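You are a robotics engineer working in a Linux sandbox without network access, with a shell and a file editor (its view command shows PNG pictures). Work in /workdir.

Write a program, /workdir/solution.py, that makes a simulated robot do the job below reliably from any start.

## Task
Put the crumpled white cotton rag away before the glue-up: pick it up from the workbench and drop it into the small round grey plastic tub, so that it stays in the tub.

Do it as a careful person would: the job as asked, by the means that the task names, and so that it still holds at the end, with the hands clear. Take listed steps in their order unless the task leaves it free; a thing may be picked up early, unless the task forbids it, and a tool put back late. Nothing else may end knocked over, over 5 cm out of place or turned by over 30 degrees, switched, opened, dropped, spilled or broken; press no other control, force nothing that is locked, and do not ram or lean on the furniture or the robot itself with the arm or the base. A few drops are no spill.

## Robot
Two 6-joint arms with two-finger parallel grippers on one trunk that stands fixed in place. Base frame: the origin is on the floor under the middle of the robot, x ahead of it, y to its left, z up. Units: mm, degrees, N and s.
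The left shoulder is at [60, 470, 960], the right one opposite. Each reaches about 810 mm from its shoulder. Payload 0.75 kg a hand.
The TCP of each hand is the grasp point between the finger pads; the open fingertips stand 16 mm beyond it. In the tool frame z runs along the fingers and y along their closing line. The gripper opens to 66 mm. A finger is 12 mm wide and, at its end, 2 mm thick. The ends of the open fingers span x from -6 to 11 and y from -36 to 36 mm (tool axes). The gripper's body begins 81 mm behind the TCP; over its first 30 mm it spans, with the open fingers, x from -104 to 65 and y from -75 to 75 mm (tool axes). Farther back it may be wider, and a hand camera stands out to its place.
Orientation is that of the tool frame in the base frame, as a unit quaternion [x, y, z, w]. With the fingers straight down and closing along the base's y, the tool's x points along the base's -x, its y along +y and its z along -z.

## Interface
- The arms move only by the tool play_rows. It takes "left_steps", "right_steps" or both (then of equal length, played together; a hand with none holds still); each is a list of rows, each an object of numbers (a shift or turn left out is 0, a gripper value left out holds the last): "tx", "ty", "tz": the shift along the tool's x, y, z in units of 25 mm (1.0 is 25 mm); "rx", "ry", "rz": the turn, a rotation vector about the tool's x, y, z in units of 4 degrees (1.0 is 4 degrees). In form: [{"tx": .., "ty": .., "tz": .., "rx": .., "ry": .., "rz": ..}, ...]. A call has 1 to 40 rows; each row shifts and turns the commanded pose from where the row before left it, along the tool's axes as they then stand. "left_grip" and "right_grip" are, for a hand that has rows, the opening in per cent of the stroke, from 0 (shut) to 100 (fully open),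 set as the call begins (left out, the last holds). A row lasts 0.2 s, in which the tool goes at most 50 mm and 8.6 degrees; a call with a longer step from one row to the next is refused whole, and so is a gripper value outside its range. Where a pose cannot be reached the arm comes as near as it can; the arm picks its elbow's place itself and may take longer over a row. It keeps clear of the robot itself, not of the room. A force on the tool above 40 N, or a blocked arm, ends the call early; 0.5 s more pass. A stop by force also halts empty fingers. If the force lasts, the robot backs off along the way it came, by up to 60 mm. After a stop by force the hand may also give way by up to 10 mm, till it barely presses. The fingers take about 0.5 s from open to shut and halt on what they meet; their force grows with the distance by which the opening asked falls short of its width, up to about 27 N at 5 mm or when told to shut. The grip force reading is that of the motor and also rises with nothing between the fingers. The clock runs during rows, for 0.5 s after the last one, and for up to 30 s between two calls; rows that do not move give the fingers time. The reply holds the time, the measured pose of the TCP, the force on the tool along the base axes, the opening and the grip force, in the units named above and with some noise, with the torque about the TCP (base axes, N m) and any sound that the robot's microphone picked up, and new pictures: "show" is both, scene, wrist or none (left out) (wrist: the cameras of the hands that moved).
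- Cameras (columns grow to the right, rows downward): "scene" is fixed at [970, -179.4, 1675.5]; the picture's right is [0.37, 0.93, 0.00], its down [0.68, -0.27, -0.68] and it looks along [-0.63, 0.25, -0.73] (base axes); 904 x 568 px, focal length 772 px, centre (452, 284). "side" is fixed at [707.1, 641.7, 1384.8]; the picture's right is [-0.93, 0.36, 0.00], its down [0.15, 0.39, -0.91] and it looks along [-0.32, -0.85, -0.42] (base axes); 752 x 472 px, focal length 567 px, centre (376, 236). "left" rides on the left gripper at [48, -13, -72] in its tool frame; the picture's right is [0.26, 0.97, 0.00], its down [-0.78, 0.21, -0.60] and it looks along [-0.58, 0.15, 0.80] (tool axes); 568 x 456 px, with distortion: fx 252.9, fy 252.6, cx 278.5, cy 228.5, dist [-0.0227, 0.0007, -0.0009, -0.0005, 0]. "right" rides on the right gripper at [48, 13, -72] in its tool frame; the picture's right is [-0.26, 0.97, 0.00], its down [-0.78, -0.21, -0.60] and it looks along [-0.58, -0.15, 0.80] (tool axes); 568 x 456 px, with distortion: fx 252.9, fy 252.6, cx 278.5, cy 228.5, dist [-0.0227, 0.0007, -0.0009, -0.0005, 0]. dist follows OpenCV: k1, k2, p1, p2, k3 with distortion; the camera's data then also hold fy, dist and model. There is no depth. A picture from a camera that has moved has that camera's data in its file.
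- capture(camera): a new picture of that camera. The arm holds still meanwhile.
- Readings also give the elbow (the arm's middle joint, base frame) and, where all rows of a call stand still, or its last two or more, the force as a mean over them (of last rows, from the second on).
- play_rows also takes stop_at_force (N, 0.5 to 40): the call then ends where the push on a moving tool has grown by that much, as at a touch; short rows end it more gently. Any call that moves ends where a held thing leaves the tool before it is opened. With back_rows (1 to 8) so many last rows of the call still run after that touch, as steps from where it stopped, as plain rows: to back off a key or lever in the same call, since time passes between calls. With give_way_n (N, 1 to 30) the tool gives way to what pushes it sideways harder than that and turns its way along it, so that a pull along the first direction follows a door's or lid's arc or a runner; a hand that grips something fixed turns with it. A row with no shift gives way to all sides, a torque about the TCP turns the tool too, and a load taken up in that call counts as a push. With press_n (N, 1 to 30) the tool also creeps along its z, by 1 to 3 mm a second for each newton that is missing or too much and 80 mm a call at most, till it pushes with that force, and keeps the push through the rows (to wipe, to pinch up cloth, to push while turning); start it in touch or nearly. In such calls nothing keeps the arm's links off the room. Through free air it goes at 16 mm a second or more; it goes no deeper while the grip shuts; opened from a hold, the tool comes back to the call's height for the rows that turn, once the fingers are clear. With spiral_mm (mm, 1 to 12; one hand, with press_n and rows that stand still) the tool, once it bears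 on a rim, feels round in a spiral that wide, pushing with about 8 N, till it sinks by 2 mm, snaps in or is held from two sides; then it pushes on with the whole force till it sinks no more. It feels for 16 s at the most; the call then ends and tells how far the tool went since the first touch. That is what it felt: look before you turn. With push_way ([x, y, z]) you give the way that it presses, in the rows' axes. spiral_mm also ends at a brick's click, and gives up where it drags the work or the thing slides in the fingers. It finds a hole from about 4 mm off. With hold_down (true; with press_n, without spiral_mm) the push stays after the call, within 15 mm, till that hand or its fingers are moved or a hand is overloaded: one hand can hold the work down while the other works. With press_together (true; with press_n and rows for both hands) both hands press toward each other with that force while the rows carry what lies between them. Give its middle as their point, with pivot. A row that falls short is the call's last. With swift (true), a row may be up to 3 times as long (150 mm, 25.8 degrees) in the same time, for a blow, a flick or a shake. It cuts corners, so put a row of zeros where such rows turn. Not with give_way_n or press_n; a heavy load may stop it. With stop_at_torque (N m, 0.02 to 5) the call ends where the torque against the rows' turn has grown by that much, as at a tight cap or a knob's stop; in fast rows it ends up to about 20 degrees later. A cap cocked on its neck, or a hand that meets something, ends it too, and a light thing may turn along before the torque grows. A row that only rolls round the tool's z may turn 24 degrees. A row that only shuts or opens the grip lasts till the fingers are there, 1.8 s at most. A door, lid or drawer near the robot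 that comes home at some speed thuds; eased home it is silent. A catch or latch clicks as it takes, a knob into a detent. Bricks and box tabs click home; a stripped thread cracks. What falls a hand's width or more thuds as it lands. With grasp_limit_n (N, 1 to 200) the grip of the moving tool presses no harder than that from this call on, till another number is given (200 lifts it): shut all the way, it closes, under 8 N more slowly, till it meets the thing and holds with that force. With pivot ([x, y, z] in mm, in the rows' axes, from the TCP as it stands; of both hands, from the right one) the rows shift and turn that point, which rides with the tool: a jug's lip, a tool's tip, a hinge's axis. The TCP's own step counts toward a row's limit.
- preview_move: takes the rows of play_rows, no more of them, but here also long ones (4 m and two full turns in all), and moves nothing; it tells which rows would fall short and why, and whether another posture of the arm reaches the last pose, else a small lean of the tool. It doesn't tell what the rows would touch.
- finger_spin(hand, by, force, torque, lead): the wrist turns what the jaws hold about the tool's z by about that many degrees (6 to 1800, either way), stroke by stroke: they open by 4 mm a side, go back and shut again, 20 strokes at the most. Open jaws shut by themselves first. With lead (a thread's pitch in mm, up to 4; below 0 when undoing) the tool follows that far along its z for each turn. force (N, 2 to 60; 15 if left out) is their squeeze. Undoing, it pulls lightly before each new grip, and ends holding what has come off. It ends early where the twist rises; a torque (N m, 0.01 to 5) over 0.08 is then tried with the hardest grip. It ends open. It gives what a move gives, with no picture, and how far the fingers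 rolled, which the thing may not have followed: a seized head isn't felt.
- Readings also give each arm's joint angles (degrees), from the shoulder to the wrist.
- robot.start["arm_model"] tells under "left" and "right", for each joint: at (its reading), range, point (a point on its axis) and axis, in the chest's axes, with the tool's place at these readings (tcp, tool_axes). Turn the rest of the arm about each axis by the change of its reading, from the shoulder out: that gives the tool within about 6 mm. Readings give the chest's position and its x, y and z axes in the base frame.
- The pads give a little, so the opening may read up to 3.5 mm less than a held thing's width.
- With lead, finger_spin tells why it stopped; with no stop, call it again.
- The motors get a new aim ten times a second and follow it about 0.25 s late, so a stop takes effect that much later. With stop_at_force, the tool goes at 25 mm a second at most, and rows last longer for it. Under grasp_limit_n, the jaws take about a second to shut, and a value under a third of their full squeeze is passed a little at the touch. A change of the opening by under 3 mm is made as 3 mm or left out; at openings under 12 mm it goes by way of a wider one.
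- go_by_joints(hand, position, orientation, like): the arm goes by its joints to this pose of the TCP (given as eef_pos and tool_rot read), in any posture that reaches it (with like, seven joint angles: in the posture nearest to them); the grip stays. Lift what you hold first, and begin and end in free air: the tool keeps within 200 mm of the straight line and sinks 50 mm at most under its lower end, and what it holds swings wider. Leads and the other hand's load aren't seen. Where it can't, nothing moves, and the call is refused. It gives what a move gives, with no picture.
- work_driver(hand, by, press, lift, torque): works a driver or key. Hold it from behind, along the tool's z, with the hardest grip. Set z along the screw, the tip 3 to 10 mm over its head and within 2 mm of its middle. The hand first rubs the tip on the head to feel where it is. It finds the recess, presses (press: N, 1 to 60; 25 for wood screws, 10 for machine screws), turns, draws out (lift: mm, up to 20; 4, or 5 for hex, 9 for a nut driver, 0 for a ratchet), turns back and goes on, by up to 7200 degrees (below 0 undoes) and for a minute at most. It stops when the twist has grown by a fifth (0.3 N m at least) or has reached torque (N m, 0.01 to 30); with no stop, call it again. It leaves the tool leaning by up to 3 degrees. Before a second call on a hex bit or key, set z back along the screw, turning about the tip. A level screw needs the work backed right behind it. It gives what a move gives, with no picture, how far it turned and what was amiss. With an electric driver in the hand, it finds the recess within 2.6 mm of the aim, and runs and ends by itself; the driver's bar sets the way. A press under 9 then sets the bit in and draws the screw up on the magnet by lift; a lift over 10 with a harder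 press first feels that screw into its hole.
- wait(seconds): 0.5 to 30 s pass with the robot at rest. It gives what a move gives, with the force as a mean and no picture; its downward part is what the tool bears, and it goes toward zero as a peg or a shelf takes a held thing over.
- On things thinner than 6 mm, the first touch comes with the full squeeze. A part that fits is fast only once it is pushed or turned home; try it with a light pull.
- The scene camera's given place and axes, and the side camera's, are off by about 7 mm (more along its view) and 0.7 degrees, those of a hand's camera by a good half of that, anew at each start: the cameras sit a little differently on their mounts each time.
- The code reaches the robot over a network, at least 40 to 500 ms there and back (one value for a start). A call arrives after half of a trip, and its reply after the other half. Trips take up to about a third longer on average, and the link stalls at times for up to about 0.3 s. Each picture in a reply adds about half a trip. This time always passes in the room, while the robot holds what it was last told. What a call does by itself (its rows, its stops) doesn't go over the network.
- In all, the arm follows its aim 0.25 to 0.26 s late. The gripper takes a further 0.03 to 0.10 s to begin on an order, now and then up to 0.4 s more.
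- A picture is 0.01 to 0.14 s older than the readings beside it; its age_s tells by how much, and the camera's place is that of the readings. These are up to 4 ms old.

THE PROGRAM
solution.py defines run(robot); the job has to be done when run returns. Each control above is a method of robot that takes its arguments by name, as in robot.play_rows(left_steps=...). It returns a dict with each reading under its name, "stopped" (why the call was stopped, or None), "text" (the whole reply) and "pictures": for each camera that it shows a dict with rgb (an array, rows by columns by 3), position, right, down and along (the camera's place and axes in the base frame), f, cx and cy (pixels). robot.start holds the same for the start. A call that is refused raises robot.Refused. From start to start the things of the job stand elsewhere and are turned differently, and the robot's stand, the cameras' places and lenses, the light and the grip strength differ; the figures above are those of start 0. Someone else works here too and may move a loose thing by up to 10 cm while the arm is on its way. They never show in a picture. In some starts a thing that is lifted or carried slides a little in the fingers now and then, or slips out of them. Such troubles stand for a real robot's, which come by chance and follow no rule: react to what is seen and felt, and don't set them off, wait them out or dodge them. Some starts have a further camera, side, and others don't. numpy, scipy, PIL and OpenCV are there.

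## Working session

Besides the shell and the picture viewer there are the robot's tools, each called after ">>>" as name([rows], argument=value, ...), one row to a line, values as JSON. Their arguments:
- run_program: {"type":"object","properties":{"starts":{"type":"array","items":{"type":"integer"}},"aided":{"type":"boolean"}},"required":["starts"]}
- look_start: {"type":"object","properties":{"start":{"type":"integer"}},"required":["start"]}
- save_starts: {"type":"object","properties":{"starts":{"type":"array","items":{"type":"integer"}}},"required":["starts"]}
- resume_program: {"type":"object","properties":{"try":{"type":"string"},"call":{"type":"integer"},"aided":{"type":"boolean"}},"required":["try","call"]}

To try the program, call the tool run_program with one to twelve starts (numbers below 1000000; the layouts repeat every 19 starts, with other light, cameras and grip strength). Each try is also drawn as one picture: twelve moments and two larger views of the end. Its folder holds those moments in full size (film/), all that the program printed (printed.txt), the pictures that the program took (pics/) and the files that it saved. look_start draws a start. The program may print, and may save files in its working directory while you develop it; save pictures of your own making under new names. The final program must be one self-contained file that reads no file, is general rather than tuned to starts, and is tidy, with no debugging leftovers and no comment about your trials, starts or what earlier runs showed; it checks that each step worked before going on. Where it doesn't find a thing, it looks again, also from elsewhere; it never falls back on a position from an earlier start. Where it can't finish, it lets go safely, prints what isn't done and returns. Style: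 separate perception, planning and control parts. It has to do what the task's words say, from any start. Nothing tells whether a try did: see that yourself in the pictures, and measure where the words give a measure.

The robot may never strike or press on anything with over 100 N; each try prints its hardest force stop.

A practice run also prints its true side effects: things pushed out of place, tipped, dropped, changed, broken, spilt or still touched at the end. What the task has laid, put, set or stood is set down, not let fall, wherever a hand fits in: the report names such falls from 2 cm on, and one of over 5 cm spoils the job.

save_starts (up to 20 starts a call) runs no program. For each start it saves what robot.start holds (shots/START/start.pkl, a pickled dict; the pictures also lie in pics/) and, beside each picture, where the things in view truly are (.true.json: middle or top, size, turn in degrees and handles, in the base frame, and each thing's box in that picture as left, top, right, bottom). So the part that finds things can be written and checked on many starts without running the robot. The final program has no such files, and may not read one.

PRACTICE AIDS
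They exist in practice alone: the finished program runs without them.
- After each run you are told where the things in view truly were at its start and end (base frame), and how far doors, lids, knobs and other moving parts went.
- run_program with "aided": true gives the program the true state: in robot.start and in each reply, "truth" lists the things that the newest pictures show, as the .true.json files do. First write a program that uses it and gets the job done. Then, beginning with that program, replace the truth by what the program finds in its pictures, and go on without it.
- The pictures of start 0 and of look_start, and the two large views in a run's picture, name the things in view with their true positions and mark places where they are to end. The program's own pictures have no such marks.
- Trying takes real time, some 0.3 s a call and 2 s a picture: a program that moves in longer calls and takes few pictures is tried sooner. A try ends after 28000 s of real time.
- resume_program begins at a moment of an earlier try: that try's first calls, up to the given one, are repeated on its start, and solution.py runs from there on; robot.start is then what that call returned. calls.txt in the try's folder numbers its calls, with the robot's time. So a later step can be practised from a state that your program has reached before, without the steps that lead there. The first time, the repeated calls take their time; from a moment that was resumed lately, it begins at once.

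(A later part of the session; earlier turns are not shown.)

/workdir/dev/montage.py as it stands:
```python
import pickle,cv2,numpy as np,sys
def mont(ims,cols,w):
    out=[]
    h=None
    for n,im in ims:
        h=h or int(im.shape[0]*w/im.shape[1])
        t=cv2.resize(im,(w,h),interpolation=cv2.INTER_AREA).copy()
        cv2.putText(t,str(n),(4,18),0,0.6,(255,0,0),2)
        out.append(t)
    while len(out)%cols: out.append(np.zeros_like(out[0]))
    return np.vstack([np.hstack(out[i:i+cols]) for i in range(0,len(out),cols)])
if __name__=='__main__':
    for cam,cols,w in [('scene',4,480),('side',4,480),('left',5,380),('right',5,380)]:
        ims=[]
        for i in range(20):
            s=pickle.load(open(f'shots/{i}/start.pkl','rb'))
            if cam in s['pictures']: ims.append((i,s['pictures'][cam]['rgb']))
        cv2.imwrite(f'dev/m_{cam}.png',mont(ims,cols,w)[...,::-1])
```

```bash
cd /workdir; cat dev/common.py dev/t_in.py dev/t_tub.py dev/v_run.py; cat runs/011_start0/trace.txt; ls runs/011_start0 runs/011_start0/pics
```

```text
import pickle,json,glob,cv2,numpy as np,os,sys
sys.path.insert(0,'/workdir'); sys.path.insert(0,'/workdir/dev')
from montage import mont
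def start(i): return pickle.load(open(f'/workdir/shots/{i}/start.pkl','rb'))
def truth(i):
    th={}
    for f in glob.glob(f'/workdir/shots/{i}/pics/*.true.json'):
        for t in json.load(open(f))['things']: th[t['name']]=t
    return th
def load(png):
    d=json.load(open(png[:-4]+'.json')); d={k:(np.array(v) if isinstance(v,list) else v) for k,v in d.items()}
    d['rgb']=cv2.imread(png)[...,::-1].copy(); return d
def proj(c,P):
    d=np.asarray(P,float)-c['position']; z=d@c['along']
    x=d@c['right']/z; y=d@c['down']/z
    if 'dist' in c:
        k1,k2,p1,p2,k3=c['dist']; r=x*x+y*y; k=1+k1*r+k2*r*r+k3*r**3
        x,y=x*k+2*p1*x*y+p2*(r+2*x*x),y*k+p1*(r+2*y*y)+2*p2*x*y
    return np.stack([c['f']*x+c['cx'],c.get('fy',c['f'])*y+c['cy']],-1)
def save(n,im): cv2.imwrite(f'/workdir/dev/{n}.png',np.ascontiguousarray(im[...,::-1]))
def runpics(d):
    """list of (tag, cam name, picture dict, truth dict, reply)"""
    L=pickle.load(open(d+'/log.pkl','rb')); out=[]
    files={}
    for f in sorted(glob.glob(d+'/pics/*.png')): files.setdefault(f.split('_')[-1][:-4],[]).append(f)
    for tag,rep,tr in L:
        for c,p in rep.get('pictures',{}).items():
            f=files[c].pop(0); q=dict(p); q['rgb']=cv2.imread(f)[...,::-1].copy(); q['file']=f
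            out.append((tag,c,q,tr,rep))
    return out
def ring(c,r=56.5,z=965,n=60):
    a=np.linspace(0,2*np.pi,n,endpoint=False)
    return np.stack([c[0]+r*np.cos(a),c[1]+r*np.sin(a),0*a+z],-1)
def dots(im,uv,col=(255,0,0),r=1):
    for p in uv:
        if np.all(np.abs(p)<3000): cv2.circle(im,(int(round(p[0])),int(round(p[1]))),r,col,-1)
from common import *
exec(''.join(open(f).read() for f in sorted(glob.glob('/workdir/src/[12]*.py'))))
ims=[]
pats=[a for a in sys.argv[1:] if a[0]!='-']
for d in sorted(sum([glob.glob('/workdir/runs/'+p) for p in pats],[])):
    n=0
    for tag,c,p,tr,rep in runpics(d):
        if not(tag=='top' or tag.startswith('inspect/close')) or 'duct end cap' not in tr: continue
        n+=1
        if n>2: break
        v=View(c,p); t=np.array(tr['duct end cap']['centre']); rim=find_tub(v,t,NEARBY); D={}
        k=look_into(v,rim,D)
        print(d[-11:],c,'filled' if k.filled else 'empty',k.overhang is not None,'folds %.2f run %.1f'%(D['folds'],D['run'].max()),rim.tilt.round(),rim.centre[2].round(),rim.seen.mean().round(2))
        im=cv2.resize(p['rgb'],None,fx=2,fy=2)
        radii,ex,st=rim_edges(v,rim,6)
        dots(im,v.project(rim.points(radii[:,None]))[st,0]*2+.5,(0,255,0),1)
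        uv=v.project(rim.points([TUB_OUTER+8,TUB_OUTER+14,TUB_OUTER]))*2+.5
        dots(im,uv[:,2],(255,0,255),1)
        dots(im,uv[D['covered'],1],(255,0,0),2)
        q=(v.project(rim.centre)*2).astype(int); im=np.pad(im,((200,200),(200,200),(0,0)))[q[1]+20:q[1]+380,q[0]+20:q[0]+380]
        ims.append((d[-7:]+' '+c,im))
save('a',mont(ims[:20],5,360))
from common import *
import time,warnings,collections
exec(''.join(open(f).read() for f in sorted(glob.glob('/workdir/src/[12]*.py'))))
for a in sys.argv[1:]:
    if '=' in a: exec(a)
TQ=-1
res=collections.defaultdict(list)
def one(key,name,c,p,t,local):
    v=View(c,p); t0=time.time()
    r=find_tub(v,t+[20,-15,0],NEARBY) if local else find_tub(v)
    e=np.array([999,0,0]) if r is None else r.centre-[t[0],t[1],965]
    q=0 if r is None else tub_likeness(v,r); t1=time.time()-t0
    f=0
    if not local:
        for m,h in(((760,-100,0),(110,450)),((500,-420,0),(200,140)),((500,350,0),(200,200))):
            r=find_tub(v,np.array(m),h)
            if r and level_distance(r.centre,t)>70: f=max(f,tub_likeness(v,r))
    res[key].append((name,e,q,f,t1))
if 'starts' in sys.argv:
  for i in range(100):
    s=start(i); t=np.array(truth(i)['duct end cap']['centre'])
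    for c in ('scene','side'): one(('start',c),i,c,s['pictures'][c],t,False)
else:
  for d in sorted(glob.glob('/workdir/runs/009*')+glob.glob('/workdir/runs/010*')):
    for tag,c,p,tr,rep in runpics(d):
        if (tag,c) in[('aim','left'),('over','scene'),('over','right'),('watch','right'),('back','scene'),('check','right'),('top','left'),('top','right')]:
            one((tag,c),d[-11:],c,p,np.array(tr['duct end cap']['centre']),True)
np.set_printoptions(precision=2,suppress=True)
for k,v in res.items():
    ok=[x for x in v if np.hypot(*x[1][:2])<40]; E=np.array([x[1] for x in ok]).reshape(-1,3)
    print(k,len(v),'wrong',[(x[0],x[1].round().tolist(),round(float(x[2]),2)) for x in v if np.hypot(*x[1][:2])>=40],'sd',E.std(0).round(1),'max',np.abs(E).max(0).round(),'q',np.percentile([x[2] for x in ok],[0,5,50]),'false',np.sort([x[3] for x in v])[-3:],'t %.2f'%np.mean([x[4] for x in v]))
from common import *
# v_run.py dir filter... : crops about the tub
ims=[]
d='/workdir/runs/'+sys.argv[1]
for tag,c,p,tr,rep in runpics(d):
    if not any(f in tag+':'+c for f in sys.argv[2:]): continue
    im=p['rgb']
    if c in('scene','side') and 'duct end cap' in tr:
        q=proj(p,np.array(tr['duct end cap']['centre'])+[0,0,50]).astype(int); im=np.pad(im,((300,300),(300,300),(0,0)))[q[1]+300-152:q[1]+300+152,q[0]+300-190:q[0]+300+190]
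    ims.append((os.path.basename(p['file'])[:-4]+' '+tag[-22:],cv2.resize(im,(568,456))))
save('a',mont(ims[:12],4,450))
start TRUE rag [684.0, 117.0, 910.0] top 939.0 tub [464.0, -127.0] corners [(377, 901), (267, 901), (248, 903), (337, 901)]
   cap scene search_tub/views_from_everywhere TRUE rag [684.0, 117.0, 910.0] top 939.0 tub [464.0, -127.0] corners [(377, 901), (267, 901), (248, 903), (337, 901)]
       find_tub scene -> [ 451. -125.  966.] tilt [0.1 0.4] seen 0.99
   cap scene search_rag/views_from_everywhere TRUE rag [684.0, 117.0, 910.0] top 939.0 tub [464.0, -127.0] corners [(377, 901), (267, 901), (248, 903), (337, 901)]
       find_tub scene -> [ 451. -125.  966.] tilt [0.1 0.4] seen 0.99
       find_rag scene -> [662. 111. 915.] area 7908 score 0.92
r 10 pick_from_bench/aim/close_look_at_tub/stand_by t 5.4 cmd [ 279. -277. 1130.] err [ 1.  2. -3.] lean 0 F [10. 10.  9.] w 66.0  
l 19 pick_from_bench/aim/close_look_at_tub t 10.0 cmd [ 412.  -65. 1045.] err [-1.  0. 10.] lean 42 F [ 1. -2.  6.] w 66.0  
   cap left pick_from_bench/aim/close_look_at_tub TRUE rag [684.0, 117.0, 910.0] top 939.0 tub [464.0, -127.0] corners [(377, 901), (267, 901), (248, 903), (337, 901)]
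       find_tub left -> [ 467. -112.  958.] tilt [2.6 1.9] seen 0.90
   cap scene pick_from_bench/aim/learn_correction TRUE rag [684.0, 117.0, 910.0] top 939.0 tub [464.0, -127.0] corners [(377, 901), (267, 901), (248, 903), (337, 901)]
       find_tub scene -> [ 451. -125.  966.] tilt [0.1 0.4] seen 1.00
   cap side pick_from_bench/aim/learn_correction TRUE rag [684.0, 117.0, 910.0] top 939.0 tub [464.0, -127.0] corners [(377, 901), (267, 901), (248, 903), (337, 901)]
       find_tub side -> [ 466. -128.  965.] tilt [-0.2  0.1] seen 0.93
   cap right pick_from_bench/aim/learn_correction TRUE rag [684.0, 117.0, 910.0] top 939.0 tub [464.0, -127.0] corners [(377, 901), (267, 901), (248, 903), (337, 901)]
       find_tub right -> [ 465. -132.  962.] tilt [0.9 1.2] seen 1.00
l 6 pick_from_bench/rise t 14.3 cmd [ 412.  -65. 1150.] err [-1.  2.  2.] lean 48 F [-15.  23. -13.] w 66.0  
l 18 pick_from_bench t 18.7 cmd [ 597.  149. 1005.] err [ 1. -1.  0.] lean 40 F [ 9. -5.  6.] w 66.0  
   cap scene pick_from_bench/follow_tub TRUE rag [684.0, 117.0, 910.0] top 939.0 tub [464.0, -127.0] corners [(377, 901), (267, 901), (248, 903), (337, 901)]
       find_tub scene -> [ 451. -125.  966.] tilt [0.1 0.4] seen 1.00
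   cap left pick_from_bench TRUE rag [684.0, 117.0, 910.0] top 939.0 tub [464.0, -127.0] corners [(377, 901), (267, 901), (248, 903), (337, 901)]
       find_tub left -> None
       find_rag left -> [664. 135. 915.] area 8976 score 1.00
l 5 pick_from_bench/pinch t 21.6 cmd [ 668.  132. 1005.] err [-2. -0.  1.] lean 43 F [-27.  14.  -7.] w 66.0  
l 10 pick_from_bench/pinch t 24.4 cmd [668. 132. 907.] err [-0. -1.  9.] lean 35 F [-27.  15.   1.] w 66.0  
l 2 pick_from_bench/pinch/grip t 26.8 cmd [668. 132. 907.] err [ 1. -2.  9.] lean 35 F [-10.   4.   6.] w 3.6  
l 17 pick_from_bench/pinch t 31.2 cmd [ 654.  140. 1150.] err [  6.  -2. -30.] lean 58 F [ 0. -2. -7.] w 3.6  
l 13 put_in_tub t 34.8 cmd [ 447.  -84. 1150.] err [  4.  -3. -18.] lean 57 F [ 13. -18.   7.] w 3.6  
   cap scene put_in_tub/follow_tub TRUE rag [461.0, -111.0, 1113.0] top 1159.0 tub [464.0, -127.0] corners [(38, 1045), (14, 1080), (40, 1084), (56, 1124)]
       find_tub scene -> [ 455. -126.  965.] tilt [0.  0.2] seen 0.83
l 6 put_in_tub t 37.4 cmd [ 447.  -84. 1063.] err [1. 1. 5.] lean 49 F [ 5. -5.  7.] w 3.6  
l 26 put_in_tub t 43.4 cmd [ 473. -121.  983.] err [-1. -0.  2.] lean 49 F [-19.  26.  -5.] w 3.6  
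l 2 put_in_tub/let_go/grip t 45.7 cmd [ 473. -121.  983.] err [-1. -0.  2.] lean 49 F [ 5. -8.  2.] w 41.6  
l 9 put_in_tub/let_go/rise t 48.3 cmd [ 450.  -87. 1150.] err [  4.  -5. -29.] lean 58 F [ 2. -1. -7.] w 41.6  
l 2 put_in_tub/let_go/grip t 50.1 cmd [ 450.  -87. 1150.] err [  4.  -5. -28.] lean 58 F [-4.  5. -3.] w 65.6  
   cap scene inspect/follow_tub TRUE rag [467.0, -132.0, 920.0] top 947.0 tub [464.0, -127.0] corners [(20, 905), (43, 905), (52, 917), (35, 908)]
       find_tub scene -> [ 451. -125.  965.] tilt [0.1 0.3] seen 0.93
l 9 inspect/close_look_at_tub/stand_by t 53.4 cmd [ 335.   76. 1130.] err [  5.  -5. -12.] lean 6 F [ 16. -24.  13.] w 65.6  
r 24 inspect/close_look_at_tub t 59.0 cmd [ 436. -139. 1130.] err [ 1.  0. -4.] lean 14 F [14. 12. 11.] w 66.0  
   cap right inspect/close_look_at_tub TRUE rag [467.0, -132.0, 920.0] top 947.0 tub [464.0, -127.0] corners [(20, 905), (43, 905), (52, 917), (35, 908)]
       find_tub right -> [ 455. -129.  960.] tilt [ -4.7 -10.3] seen 0.68
       look_into right -> Contents(filled=np.True_, overhang=None)
l 9 withdraw t 62.3 cmd [ 268.  113. 1152.] err [ 4. -5. -9.] lean 1 F [ 13. -20.  13.] w 65.6  
r 18 withdraw t 66.7 cmd [ 269. -108. 1151.] err [ 4.  4. -8.] lean 1 F [13. 20. 11.] w 66.0  
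runs/011_start0:
calls.txt
film
film.png
log.pkl
pics
printed.txt
solution.py
trace.txt

runs/011_start0/pics:
000_left.json
000_left.png
000_right.json
000_right.png
000_scene.json
000_scene.png
000_side.json
000_side.png
001_scene.json
001_scene.png
002_scene.json
002_scene.png
006_left.json
006_left.png
007_scene.json
007_scene.png
008_side.json
008_side.png
009_right.json
009_right.png
013_scene.json
013_scene.png
014_left.json
014_left.png
022_scene.json
022_scene.png
030_scene.json
030_scene.png
034_right.json
034_right.png
```

```bash
cd /workdir; head -c 7000 runs/011_start18/trace.txt; echo; echo ------; cat runs/011_start31/trace.txt | cut -c1-260 | head -90
```

```text
start TRUE rag [684.0, 117.0, 910.0] top 939.0 tub [487.0, 39.0] corners [(286, 901), (174, 901), (140, 903), (200, 901)]
   cap scene search_tub/views_from_everywhere TRUE rag [684.0, 117.0, 910.0] top 939.0 tub [487.0, 39.0] corners [(286, 901), (174, 901), (140, 903), (200, 901)]
       find_tub scene -> [479.  43. 965.] tilt [0.1 0.3] seen 0.65
   cap scene search_rag/views_from_everywhere TRUE rag [684.0, 117.0, 910.0] top 939.0 tub [487.0, 39.0] corners [(286, 901), (174, 901), (140, 903), (200, 901)]
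       find_tub scene -> [479.  43. 965.] tilt [0.1 0.3] seen 0.68
       find_rag scene -> [683. 114. 915.] area 10448 score 1.00
r 14 pick_from_bench/aim/close_look_at_tub/stand_by t 6.0 cmd [ 334. -135. 1130.] err [ 0.  1. -1.] lean 0 F [-11. -16. -14.] w 65.9  
l 17 pick_from_bench/aim/close_look_at_tub t 10.3 cmd [ 429.   94. 1045.] err [-1. -0.  4.] lean 42 F [ 1. -2.  7.] w 65.9  
   cap left pick_from_bench/aim/close_look_at_tub TRUE rag [684.0, 117.0, 910.0] top 939.0 tub [487.0, 39.0] corners [(286, 901), (174, 901), (140, 903), (200, 901)]
       find_tub left -> [491.  42. 959.] tilt [ 2.  -1.3] seen 0.97
   cap scene pick_from_bench/aim/learn_correction TRUE rag [684.0, 117.0, 910.0] top 939.0 tub [487.0, 39.0] corners [(286, 901), (174, 901), (140, 903), (200, 901)]
       find_tub scene -> [485.  42. 965.] tilt [0.2 0.2] seen 0.72
   cap side pick_from_bench/aim/learn_correction TRUE rag [684.0, 117.0, 910.0] top 939.0 tub [487.0, 39.0] corners [(286, 901), (174, 901), (140, 903), (200, 901)]
       find_tub side -> [491.  31. 965.] tilt [-0.  0.] seen 0.78
   cap right pick_from_bench/aim/learn_correction TRUE rag [684.0, 117.0, 910.0] top 939.0 tub [487.0, 39.0] corners [(286, 901), (174, 901), (140, 903), (200, 901)]
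       find_tub right -> [473.  41. 965.] tilt [2.2 1.7] seen 1.00
l 6 pick_from_bench/rise t 13.2 cmd [ 429.   94. 1150.] err [ 1.  2. -5.] lean 42 F [-7.  9. -9.] w 65.9  
l 14 pick_from_bench t 16.7 cmd [ 617.  151. 1005.] err [-1. -1.  7.] lean 40 F [ 3. -2.  7.] w 65.9  
   cap scene pick_from_bench/follow_tub TRUE rag [684.0, 117.0, 910.0] top 939.0 tub [487.0, 39.0] corners [(286, 901), (174, 901), (140, 903), (200, 901)]
       find_tub scene -> [479.  43. 965.] tilt [0.1 0.3] seen 0.68
   cap left pick_from_bench TRUE rag [684.0, 117.0, 910.0] top 939.0 tub [487.0, 39.0] corners [(286, 901), (174, 901), (140, 903), (200, 901)]
       find_tub left -> None
       find_rag left -> [675. 128. 915.] area 9680 score 1.00
l 5 pick_from_bench/pinch t 18.9 cmd [ 679.  126. 1005.] err [-3. -0.  0.] lean 47 F [-29.  15.  -7.] w 65.9  
l 10 pick_from_bench/pinch t 21.8 cmd [679. 126. 907.] err [ 1. -1. 13.] lean 39 F [-25.  14.   4.] w 65.9  
l 1 pick_from_bench/pinch t 22.6 cmd [679. 126. 911.] err [ 1. -1.  9.] lean 39 F [-22.  13.   2.] w 65.9  
l 2 pick_from_bench/pinch/grip t 28.4 cmd [679. 126. 911.] err [1. 0. 7.] lean 39 F [-1.  0.  7.] w 3.0  
l 17 pick_from_bench/pinch t 30.1 cmd [ 654.  140. 1150.] err [  24.  -13. -208.] lean 58 F [-27.  15.  -3.] w 3.0 stopped in row 6 (left hand): the force on the tool passed its limit at 40 N (the readings are from after the stop); the commanded pose is now the measured one ['stops so far: 1, the hardest at 40 N']
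l 11 pick_from_bench/pinch/start_afresh t 31.4 cmd [ 654.  140. 1150.] err [  20.  -10. -201.] lean 58 F [-13.   7.   2.] w 3.0 stopped in row 4 (left hand): the force on the tool passed its limit at 40 N (the readings are from after the stop); the commanded pose is now the measured one ['stops so far: 2, the hardest at 40 N']
l go_by_joints pick_from_bench/pinch/start_afresh t 32.6 cmd [ 654.  140. 1150.] err [  20.  -10. -157.] lean 58 F [17. -9.  5.] w 3.0 stopped (left hand): the force on the tool passed its limit at 40 N (the readings are from after the stop); the commanded pose is now the measured one ['stops so far: 3, the hardest at 40 N']
!! SETBACK the left arm stopped: stopped in row 6 (left hand): the force on the tool passed its limit at 40 N (the readings are from after the stop); the commanded pose is now the measured one
l 9 put_in_tub t 35.1 cmd [ 466.   66. 1150.] err [  27.   -9. -146.] lean 32 F [ 3. -2. -7.] w 3.0  ['stops so far: 3, the hardest at 40 N']
   cap scene put_in_tub/follow_tub TRUE rag [534.0, 52.0, 955.0] top 1015.0 tub [487.0, 39.0] corners [(81, 901), (117, 901), (63, 962), (39, 1015)]
       find_tub scene -> [484.  42. 965.] tilt [0.1 0.1] seen 0.58
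l 7 put_in_tub t 37.5 cmd [ 466.   66. 1060.] err [   8.    0. -112.] lean 19 F [ 8. -5.  7.] w 3.0  ['stops so far: 3, the hardest at 40 N']
l 26 put_in_tub t 42.4 cmd [498.  35. 980.] err [-26.  13. -57.] lean 19 F [ 18. -17.   9.] w 3.0 stopped in row 22 (left hand): the force on the tool passed its limit at 40 N (the readings are from after the stop); the commanded pose is now the measured one ['stops so far: 4, the hardest at 40 N']
l 9 put_in_tub/start_afresh t 44.9 cmd [ 485.   48. 1150.] err [  7.  -7. -81.] lean 38 F [ 11. -12.  -0.] w 3.0  ['stops so far: 4, the hardest at 40 N']
l go_by_joints put_in_tub/start_afresh t 45.8 cmd [ 485.   48. 1150.] err [  7.  -4. -35.] lean 38 F [ 1. -0. -9.] w 3.0  ['stops so far: 4, the hardest at 40 N']
!! SETBACK the left arm stopped: stopped in row 22 (left hand): the force on the tool passed its limit at 40 N (the readings are from after the stop); the commanded pose is now the measured one
l 2 put_in_tub t 46.8 cmd [ 466.   66. 1150.] err [  7.  -5. -31.] lean 32 F [ 2.  0. -8.] w 3.0  ['stops so far: 4, the hardest at 40 N']
   cap scene put_in_tub/follow_tub TRUE rag [488.0, 50.0, 1051.0] top 1127.0 tub [478.0, 59.0] corners [(39, 992), (59, 960), (35, 1059), (33, 1124)]
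       find_tub scene -> [476.  61. 965.] tilt [-0.   0.1] seen 0.57
l 1 put_in_tub t 48.0 cmd [ 457.   85. 1150.] err [  6.  -7. -30.] lean 27 F [ 7. -9. -3.] w 3.0  ['stops so far: 4, the hardest at 40 N']
   cap scene put_in_tub/follow_tub TRUE rag [472.0, 72.0, 1051.0] top 1128.0 tub [478.0, 59.0] corners [(58, 991), (14, 955), (57, 1061), (52, 1127)]
       find_tub scene -> [475.  61. 965.] tilt [-0.   0.1] seen 0.68
l 7 put_in_tub t 50.4 cmd [ 457.   85. 1060.] err [-1.  0. -2.] lean 14 F [ 2. -3.  6.] w 3.0  ['stops so far: 4, the hardest at 40 N']
l 26 put_in_tub t 56.2 cmd [489.  53. 980.] err [-1.  1. -8.] lean 14 F [-24.  22.  -9.] w 3.0  ['stops so far: 4, the hardest at 40 N']
l 2 put_in_tub/let_go/grip t 57.4 cmd [489.  53. 980.] err [-1.  0. -8.] lean 14 F [-23.  22.  -8.] w 42.1  ['stops so far: 4, the hardest at 40 N']
l 9 put_in_tub/let_go/rise t 59.9 cmd [ 489.   53. 1150.] err [  4.  -5. -38.] lean 37 F [ 2. -1. -6.] w 42.1  ['stops so far: 4, the hardest at 40 N']
l 2 put_in_tub/let_go/grip t 61.1 cmd [ 489.   53. 1150.] err [  4.  -6. -36.] lean 37 F [ 1. -0. -6.] w 65.9  ['stops so far: 4, the hardest at 40 N']
   cap scene inspect/follow_tub TRUE rag [483.0, 68.0, 926.0] top 973.0 tub [478.0, 59.0] corners [(80, 960), (34, 905), (48, 908), (47, 905)]
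 
------
start TRUE rag [684.0, 117.0, 910.0] top 939.0 tub [468.0, -50.0] corners [(334, 901), (219, 901), (193, 903), (273, 901)]
   cap scene search_tub/views_from_everywhere TRUE rag [684.0, 117.0, 910.0] top 939.0 tub [468.0, -50.0] corners [(334, 901), (219, 901), (193, 903), (273, 901)]
       find_tub scene -> [467. -41. 965.] tilt [-0.2  0.1] seen 0.79
   cap scene search_rag/views_from_everywhere TRUE rag [684.0, 117.0, 910.0] top 939.0 tub [468.0, -50.0] corners [(334, 901), (219, 901), (193, 903), (273, 901)]
       find_tub scene -> [467. -41. 965.] tilt [-0.2  0.1] seen 0.79
       find_rag scene -> [667. 126. 915.] area 7820 score 1.00
r 10 pick_from_bench/aim/close_look_at_tub/stand_by t 4.9 cmd [ 308. -208. 1130.] err [ 1.  2. -4.] lean 0 F [10. 12.  9.] w 66.1  
l 19 pick_from_bench/aim/close_look_at_tub t 9.4 cmd [ 422.   16. 1045.] err [-0. -1. -9.] lean 42 F [ 10. -14.   5.] w 66.1  
   cap left pick_from_bench/aim/close_look_at_tub TRUE rag [684.0, 117.0, 910.0] top 939.0 tub [468.0, -50.0] corners [(334, 901), (219, 901), (193, 903), (273, 901)]
       find_tub left -> [466. -52. 973.] tilt [-2.6  1.6] seen 0.96
   cap scene pick_from_bench/aim/learn_correction TRUE rag [684.0, 117.0, 910.0] top 939.0 tub [468.0, -50.0] corners [(334, 901), (219, 901), (193, 903), (273, 901)]
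       find_tub scene -> [467. -41. 965.] tilt [-0.2  0.1] seen 0.79
   cap side pick_from_bench/aim/learn_correction TRUE rag [684.0, 117.0, 910.0] top 939.0 tub [468.0, -50.0] corners [(334, 901), (219, 901), (193, 903), (273, 901)]
       find_tub side -> [467. -41. 965.] tilt [0.5 0.2] seen 0.79
   cap right pick_from_bench/aim/learn_correction TRUE rag [684.0, 117.0, 910.0] top 939.0 tub [468.0, -50.0] corners [(334, 901), (219, 901), (193, 903), (273, 901)]
       find_tub right -> [461. -32. 969.] tilt [ 2.3 -0.9] seen 1.00
l 6 pick_from_bench/rise t 13.0 cmd [ 422.   16. 1150.] err [-3.  2.  3.] lean 42 F [-13.  17. -13.] w 66.1  
l 16 pick_from_bench t 16.9 cmd [ 601.  163. 1005.] err [ 0. -0. -5.] lean 40 F [13. -8.  5.] w 66.1  
   cap scene pick_from_bench/follow_tub TRUE rag [684.0, 117.0, 910.0] top 939.0 tub [468.0, -50.0] corners [(334, 901), (219, 901), (193, 903), (273, 901)]
       find_tub scene -> [467. -41. 965.] tilt [-0.2  0.1] seen 0.79
   cap left pick_from_bench TRUE rag [684.0, 117.0, 910.0] top 939.0 tub [468.0, -50.0] corners [(334, 901), (219, 901), (193, 903), (273, 901)]
       find_tub left -> None
       find_rag left -> [686. 114. 915.] area 13132 score 0.94
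l 7 pick_from_bench/pinch t 19.7 cmd [ 690.  112. 1005.] err [-1.  2. -1.] lean 52 F [-29.  16.  -7.] w 66.1  
l 10 pick_from_bench/pinch t 22.3 cmd [690. 112. 907.] err [-0. -0. 17.] lean 45 F [-23.  13.   6.] w 65.8  
l 1 pick_from_bench/pinch t 23.2 cmd [690. 112. 915.] err [-1.  0.  9.] lean 45 F [-26.  15.   2.] w 65.8  
l 2 pick_from_bench/pinch/grip t 25.7 cmd [690. 112. 915.] err [-1. -3.  8.] lean 45 F [ 4. -3.  7.] w 3.9  
l 17 pick_from_bench/pinch t 30.2 cmd [ 651.  134. 1150.] err [  6.  -3. -27.] lean 58 F [ 26. -15.  10.] w 3.9  
l 11 put_in_tub t 33.1 cmd [ 444.  -25. 1150.] err [  4.   0. -19.] lean 44 F [ 19. -25.  12.] w 3.9  
   cap scene put_in_tub/follow_tub TRUE rag [443.0, -13.0, 1100.0] top 1136.0 tub [468.0, -50.0] corners [(15, 1048), (27, 1071), (48, 1061), (103, 1123)]
       find_tub scene -> [467. -40. 965.] tilt [-0.1  0.1] seen 0.74
l 7 put_in_tub t 35.6 cmd [ 444.  -25. 1060.] err [1. 3. 7.] lean 34 F [ 4. -4.  8.] w 3.9  
l 26 put_in_tub t 41.4 cmd [472. -60. 980.] err [-2.  2. -0.] lean 34 F [-20.  25.  -8.] w 3.9  
l 2 put_in_tub/let_go/grip t 42.7 cmd [472. -60. 980.] err [-2.  1.  0.] lean 34 F [  7. -10.   6.] w 41.7  
l 9 put_in_tub/let_go/rise t 45.4 cmd [ 472.  -60. 1150.] err [  3.  -4. -22.] lean 55 F [ 16. -23.  10.] w 41.7  
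l 2 put_in_tub/let_go/grip t 46.7 cmd [ 472.  -60. 1150.] err [  3.  -5. -22.] lean 55 F [ 21. -27.  13.] w 65.8  
   cap scene inspect/follow_tub TRUE rag [466.0, -42.0, 921.0] top 953.0 tub [468.0, -50.0] corners [(32, 905), (35, 905), (51, 918), (53, 939)]
       find_tub scene -> [467. -41. 965.] tilt [-0.1  0. ] seen 0.74
l 10 inspect/close_look_at_tub/stand_by t 49.7 cmd [ 325.  129. 1130.] err [ 4. -2. -8.] lean 0 F [ 14. -19.  11.] w 65.8  
r 25 inspect/close_look_at_tub t 55.4 cmd [ 428.  -91. 1130.] err [-1. -1.  5.] lean 18 F [-14. -16. -13.] w 66.1  
   cap right inspect/close_look_at_tub TRUE rag [466.0, -42.0, 921.0] top 953.0 tub [468.0, -50.0] corners [(32, 905), (35, 905), (51, 918), (53, 939)]
       find_tub right -> [468. -45. 950.] tilt [-15.6  14.2] seen 0.78
       look_into right -> Contents(filled=np.True_, overhang=array([-0.25881905,  0.96592583,  0.        ]))
r 29 pick_from_rim/aim/close_look_at_tub t 62.6 cmd [ 418.  -97. 1045.] err [-1. -1.  3.] lean 42 F [5. 3. 4.] w 66.1  
   cap right pick_from_rim/aim/close_look_at_tub TRUE rag [466.0, -42.0, 921.0] top 953.0 tub [468.0, -50.0] corners [(32, 905), (35, 905), (51, 918), (53, 939)]
       find_tub right -> [472. -45. 968.] tilt [ 0.7 -3.4] seen 0.97
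   cap scene pick_from_rim/aim/learn_correction TRUE rag [466.0, -42.0, 921.0] top 953.0 tub [468.0, -50.0] corners [(32, 905), (35, 905), (51, 918), (53, 939)]
       find_tub scene -> [467. -41. 965.] tilt [-0.2  0.1] seen 0.75
   cap side pick_from_rim/aim/learn_correction TRUE rag [466.0, -42.0, 921.0] top 953.0 tub [468.0, -50.0] corners [(32, 905), (35, 905), (51, 918), (53, 939)]
       find_tub side -> [467. -42. 965.] tilt [0.5 0.2] seen 0.82
   cap left pick_from_rim/aim/learn_correction TRUE rag [466.0, -42.0, 921.0] top 953.0 tub [468.0, -50.0] corners [(32, 905), (35, 905), (51, 918), (53, 939)]
       find_tub left -> [472. -51. 972.] tilt [-1.8  0.9] seen 0.86
r 6 pick_from_rim/pinch/rise t 66.1 cmd [ 418.  -97. 1150.] err [-1. -0. -4.] lean 42 F [-6. -6. -7.] w 42.0  
r 15 pick_from_rim/pinch t 69.7 cmd [ 470.  -35. 1150.] err [-3. -2.  4.] lean 40 F [-18. -15. -14.] w 42.0  
r 10 pick_from_rim/pinch t 72.4 cmd [ 470.  -35. 1005.] err [ 0. -3.  6.] lean 17 F [-19. -20.  -9.] w 42.0  
r 6 pick_from_rim/pinch t 74.3 cmd [470. -35. 950.] err [ 1. -2.  5.] lean 11 F [ -9. -10.  -1.] w 42.0  
r 2 pick_from_rim/pinch/grip t 76.1 cmd [470. -35. 950.] err [ 0. -1.  3.] lean 11 F [-20. -20.   0.] w 2.0  
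r 14 pick_from_rim/pinch t 79.7 cmd [ 470.  -35. 1150.] err [  3.   2. -18.] lean 40 F [16. 15.  7.] w 1.7  
r 16 put_in_tub t 83.5 cmd [ 448.  -70. 1150.] err [ 2. -0. -8.] lean 28 F [-4. -5. -8.] w 1.7  
   cap scene put_in_tub/follow_tub TRUE rag [457.0, -69.0, 1065.0] top 1141.0 tub [468.0, -50.0] corners [(82, 1022), (17, 970), (49, 1051), (27, 1120)]
       find_tub scene -> [467. -40. 965.] tilt [-0.1  0. ] seen 0.72
r 7 put_in_tub t 85.9 cmd [ 448.  -70. 1060.] err [ 0. -3.  5.] lean 15 F [-17. -18. -12.] w 1.7  
r 26 put_in_tub t 91.8 cmd [479. -38. 980.] err [-1. -3.  4.] lean 15 F [-20. -20.  -8.] w 1.7  
r 2 put_in_tub/let_go/grip t 93.1 cmd [479. -38. 980.] err [-0. -3.  4.] lean 15 F [-20. -19.  -7.] w 41.7  
r 9 put_in_tub/let_go/rise t 95.6 cmd [ 479.  -38. 1150.] err [  3.   2. -25.] lean 38 F [ 6.  6. -3.] w 41.7  
r 2 put_in_tub/let_go/grip t 96.9 cmd [ 479.  -38. 1150.] err [  3.   2. -20.] lean 38 F [-2. -2. -9.] w 65.8  
   cap scene inspect/follow_tub TRUE rag [467.0, -61.0, 932.0] top 977.0 tub [468.0, -50.0] corners [(77, 950), (50, 910), (41, 906), (47, 905)]
       find_tub scene -> [467. -40. 965.] tilt [-0.1  0. ] seen 0.71
r 24 inspect/close_look_at_tub t 102.9 cmd [ 433.  -86. 1130.] err [-1. -2.  3.] lean 19 F [-3. -3. -2.] w 65.8  
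   cap right inspect/close_look_at_tub TRUE rag [467.0, -61.0, 932.0] top 977.0 tub [468.0, -50.0] corners [(77, 950), (50, 910), (41, 906), (47, 905)]
       find_tub right -> [473. -43. 960.] tilt [ 0.8 14. ] seen 0.72
       look_into right -> Contents(filled=np.True_, overhang=array([-0.8660254, -0.5      ,  0.       ]))
r 29 pick_from_rim/aim/close_look_at_tub t 110.1 cmd [ 423.  -95. 1045.] err [ 1. -1. -2.] lean 42 F [6. 7. 4.] w 65.8  
   cap right pick_from_rim/aim/close_look_at_tub TRUE rag [467.0, -61.0, 932.0] top 977.0 tub [468.0, -50.0] corners [(77, 950), (50, 910), (41, 906), (47, 905)]
       find_tub right -> [470. -46. 968.] tilt [ 0.3 -3.6] seen 0.74
   cap scene pick_from_rim/aim/learn_correction TRUE rag [467.0, -61.0, 932.0] top 977.0 tub [468.0, -50.0] corners [(77, 950), (50, 910), (41, 906), (47, 905)]
       find_tub scene -> [467. -40. 965.] tilt [-0.1  0. ] seen 0.72
   cap side pick_from_rim/aim/learn_correction TRUE rag [467.0, -61.0, 932.0] top 977.0 tub [468.0, -50.0] corners [(77, 950), (50, 910), (41, 906), (47, 905)]
       find_tub side -> [467. -41. 965.] tilt [0.3 0.3] seen 0.60
   cap left pick_from_rim/aim/learn_correction TRUE rag [467.0, -61.0, 932.0] top 977.0 tub [468.0, -50.0] corners [(77, 950), (50, 910), (41, 906), (47, 905)]
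       find_tub left -> [463. -44. 983.] tilt [-0.8  2.9] seen 0.83
r 6 pick_from_rim/pinch/rise t 113.3 cmd [ 423.  -95. 1150.] err [ -0.  -0. -12.] lean 42 F [-0. -1. -8.] w 41.7  
r 22 pick_from_rim/pinch t 118.4 cmd [ 456.  -54. 1150.] err [-1. -4.  3.] lean 32 F [-5. -5. -1.] w 41.7  
r 10 pick_from_rim/pinch t 121.1 cmd [ 456.  -54. 1005.] err [ 0. -1.  4.] lean 10 F [-18. -20. -10.] w 41.7  
r 5 pick_from_rim/pinch t 122.8 cmd [456. -54. 960.] err [ 1. -1.  3.] lean 5 F [-19. -18.  -6.] w 41.7  
r 2 pick_from_rim/pinch/grip t 124.0 cmd [456. -54. 960.] err [ 1. -0.  2.] lean 5 F [7. 7. 6.] w 0.0  
r 14 pick_from_rim/pinch t 127.5 cmd [ 456.  -54. 1150.] err [  1.   1. -18.] lean 32 F [14. 15.  7.] w 0.0  
!! SETBACK the fingers came up empty
r 2 grip t 129.0 cmd [ 456.  -54. 1150.] err [  1.   1. -15.] lean 32 F [ 7.  9. -0.] w 65.5  
   cap scene inspect/follow_tub TRUE rag [466.0, -61.0, 926.0] top 968.0 tub [468.0, -50.0] corners [(75, 968), (50, 910), (40, 907), (47, 905)]
```

```bash
cd /workdir/dev; sed -i 's/\[st,0\]/[st>0,0]/' t_in.py; python3 t_in.py '011*' '010_*' 2>&1 | tail -30
```

```text
010_start18 left filled True folds 0.23 run 1.0 [4. 0.] 961.0 0.79
010_start18 right empty True folds 0.16 run 1.0 [0. 2.] 970.0 0.82
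/010_start2 left empty True folds 0.17 run 1.0 [0. 0.] 961.0 0.74
/010_start2 right empty True folds 0.17 run 1.0 [-1. -4.] 971.0 0.74
010_start21 left empty True folds 0.18 run 1.0 [6. 7.] 955.0 0.79
010_start21 right filled True folds 0.22 run 1.0 [-1.  1.] 963.0 0.78
010_start25 left empty True folds 0.17 run 0.8 [ 3. -1.] 962.0 0.87
010_start25 right empty False folds 0.05 run 0.4 [1. 1.] 960.0 0.98
/010_start3 left filled False folds 0.56 run 0.2 [ 1. -1.] 973.0 0.94
/010_start3 right filled False folds 0.47 run 0.0 [2. 3.] 955.0 0.99
010_start31 left filled False folds 0.35 run 0.0 [-1.  1.] 972.0 0.91
010_start31 right filled False folds 0.36 run 0.0 [-4.  2.] 968.0 0.92
010_start60 left filled True folds 0.58 run 1.0 [-2. -1.] 957.0 0.85
010_start60 right filled True folds 0.37 run 1.0 [0. 3.] 959.0 0.83
010_start71 left filled True folds 0.36 run 0.8 [-0. -1.] 968.0 0.87
010_start71 right filled True folds 0.43 run 1.0 [1. 0.] 963.0 0.9
/011_start0 right filled False folds 0.51 run 0.0 [ 1. -0.] 957.0 0.89
011_start18 left filled True folds 0.45 run 1.0 [2. 1.] 957.0 0.81
011_start18 left filled True folds 0.45 run 1.0 [-1. -0.] 964.0 0.81
011_start31 right filled False folds 0.55 run 0.0 [-3.  5.] 966.0 0.99
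011_start31 right filled True folds 0.55 run 1.0 [ 0. -1.] 971.0 0.8
/011_start6 right filled False folds 0.47 run 0.0 [ 4. -3.] 953.0 0.99
```

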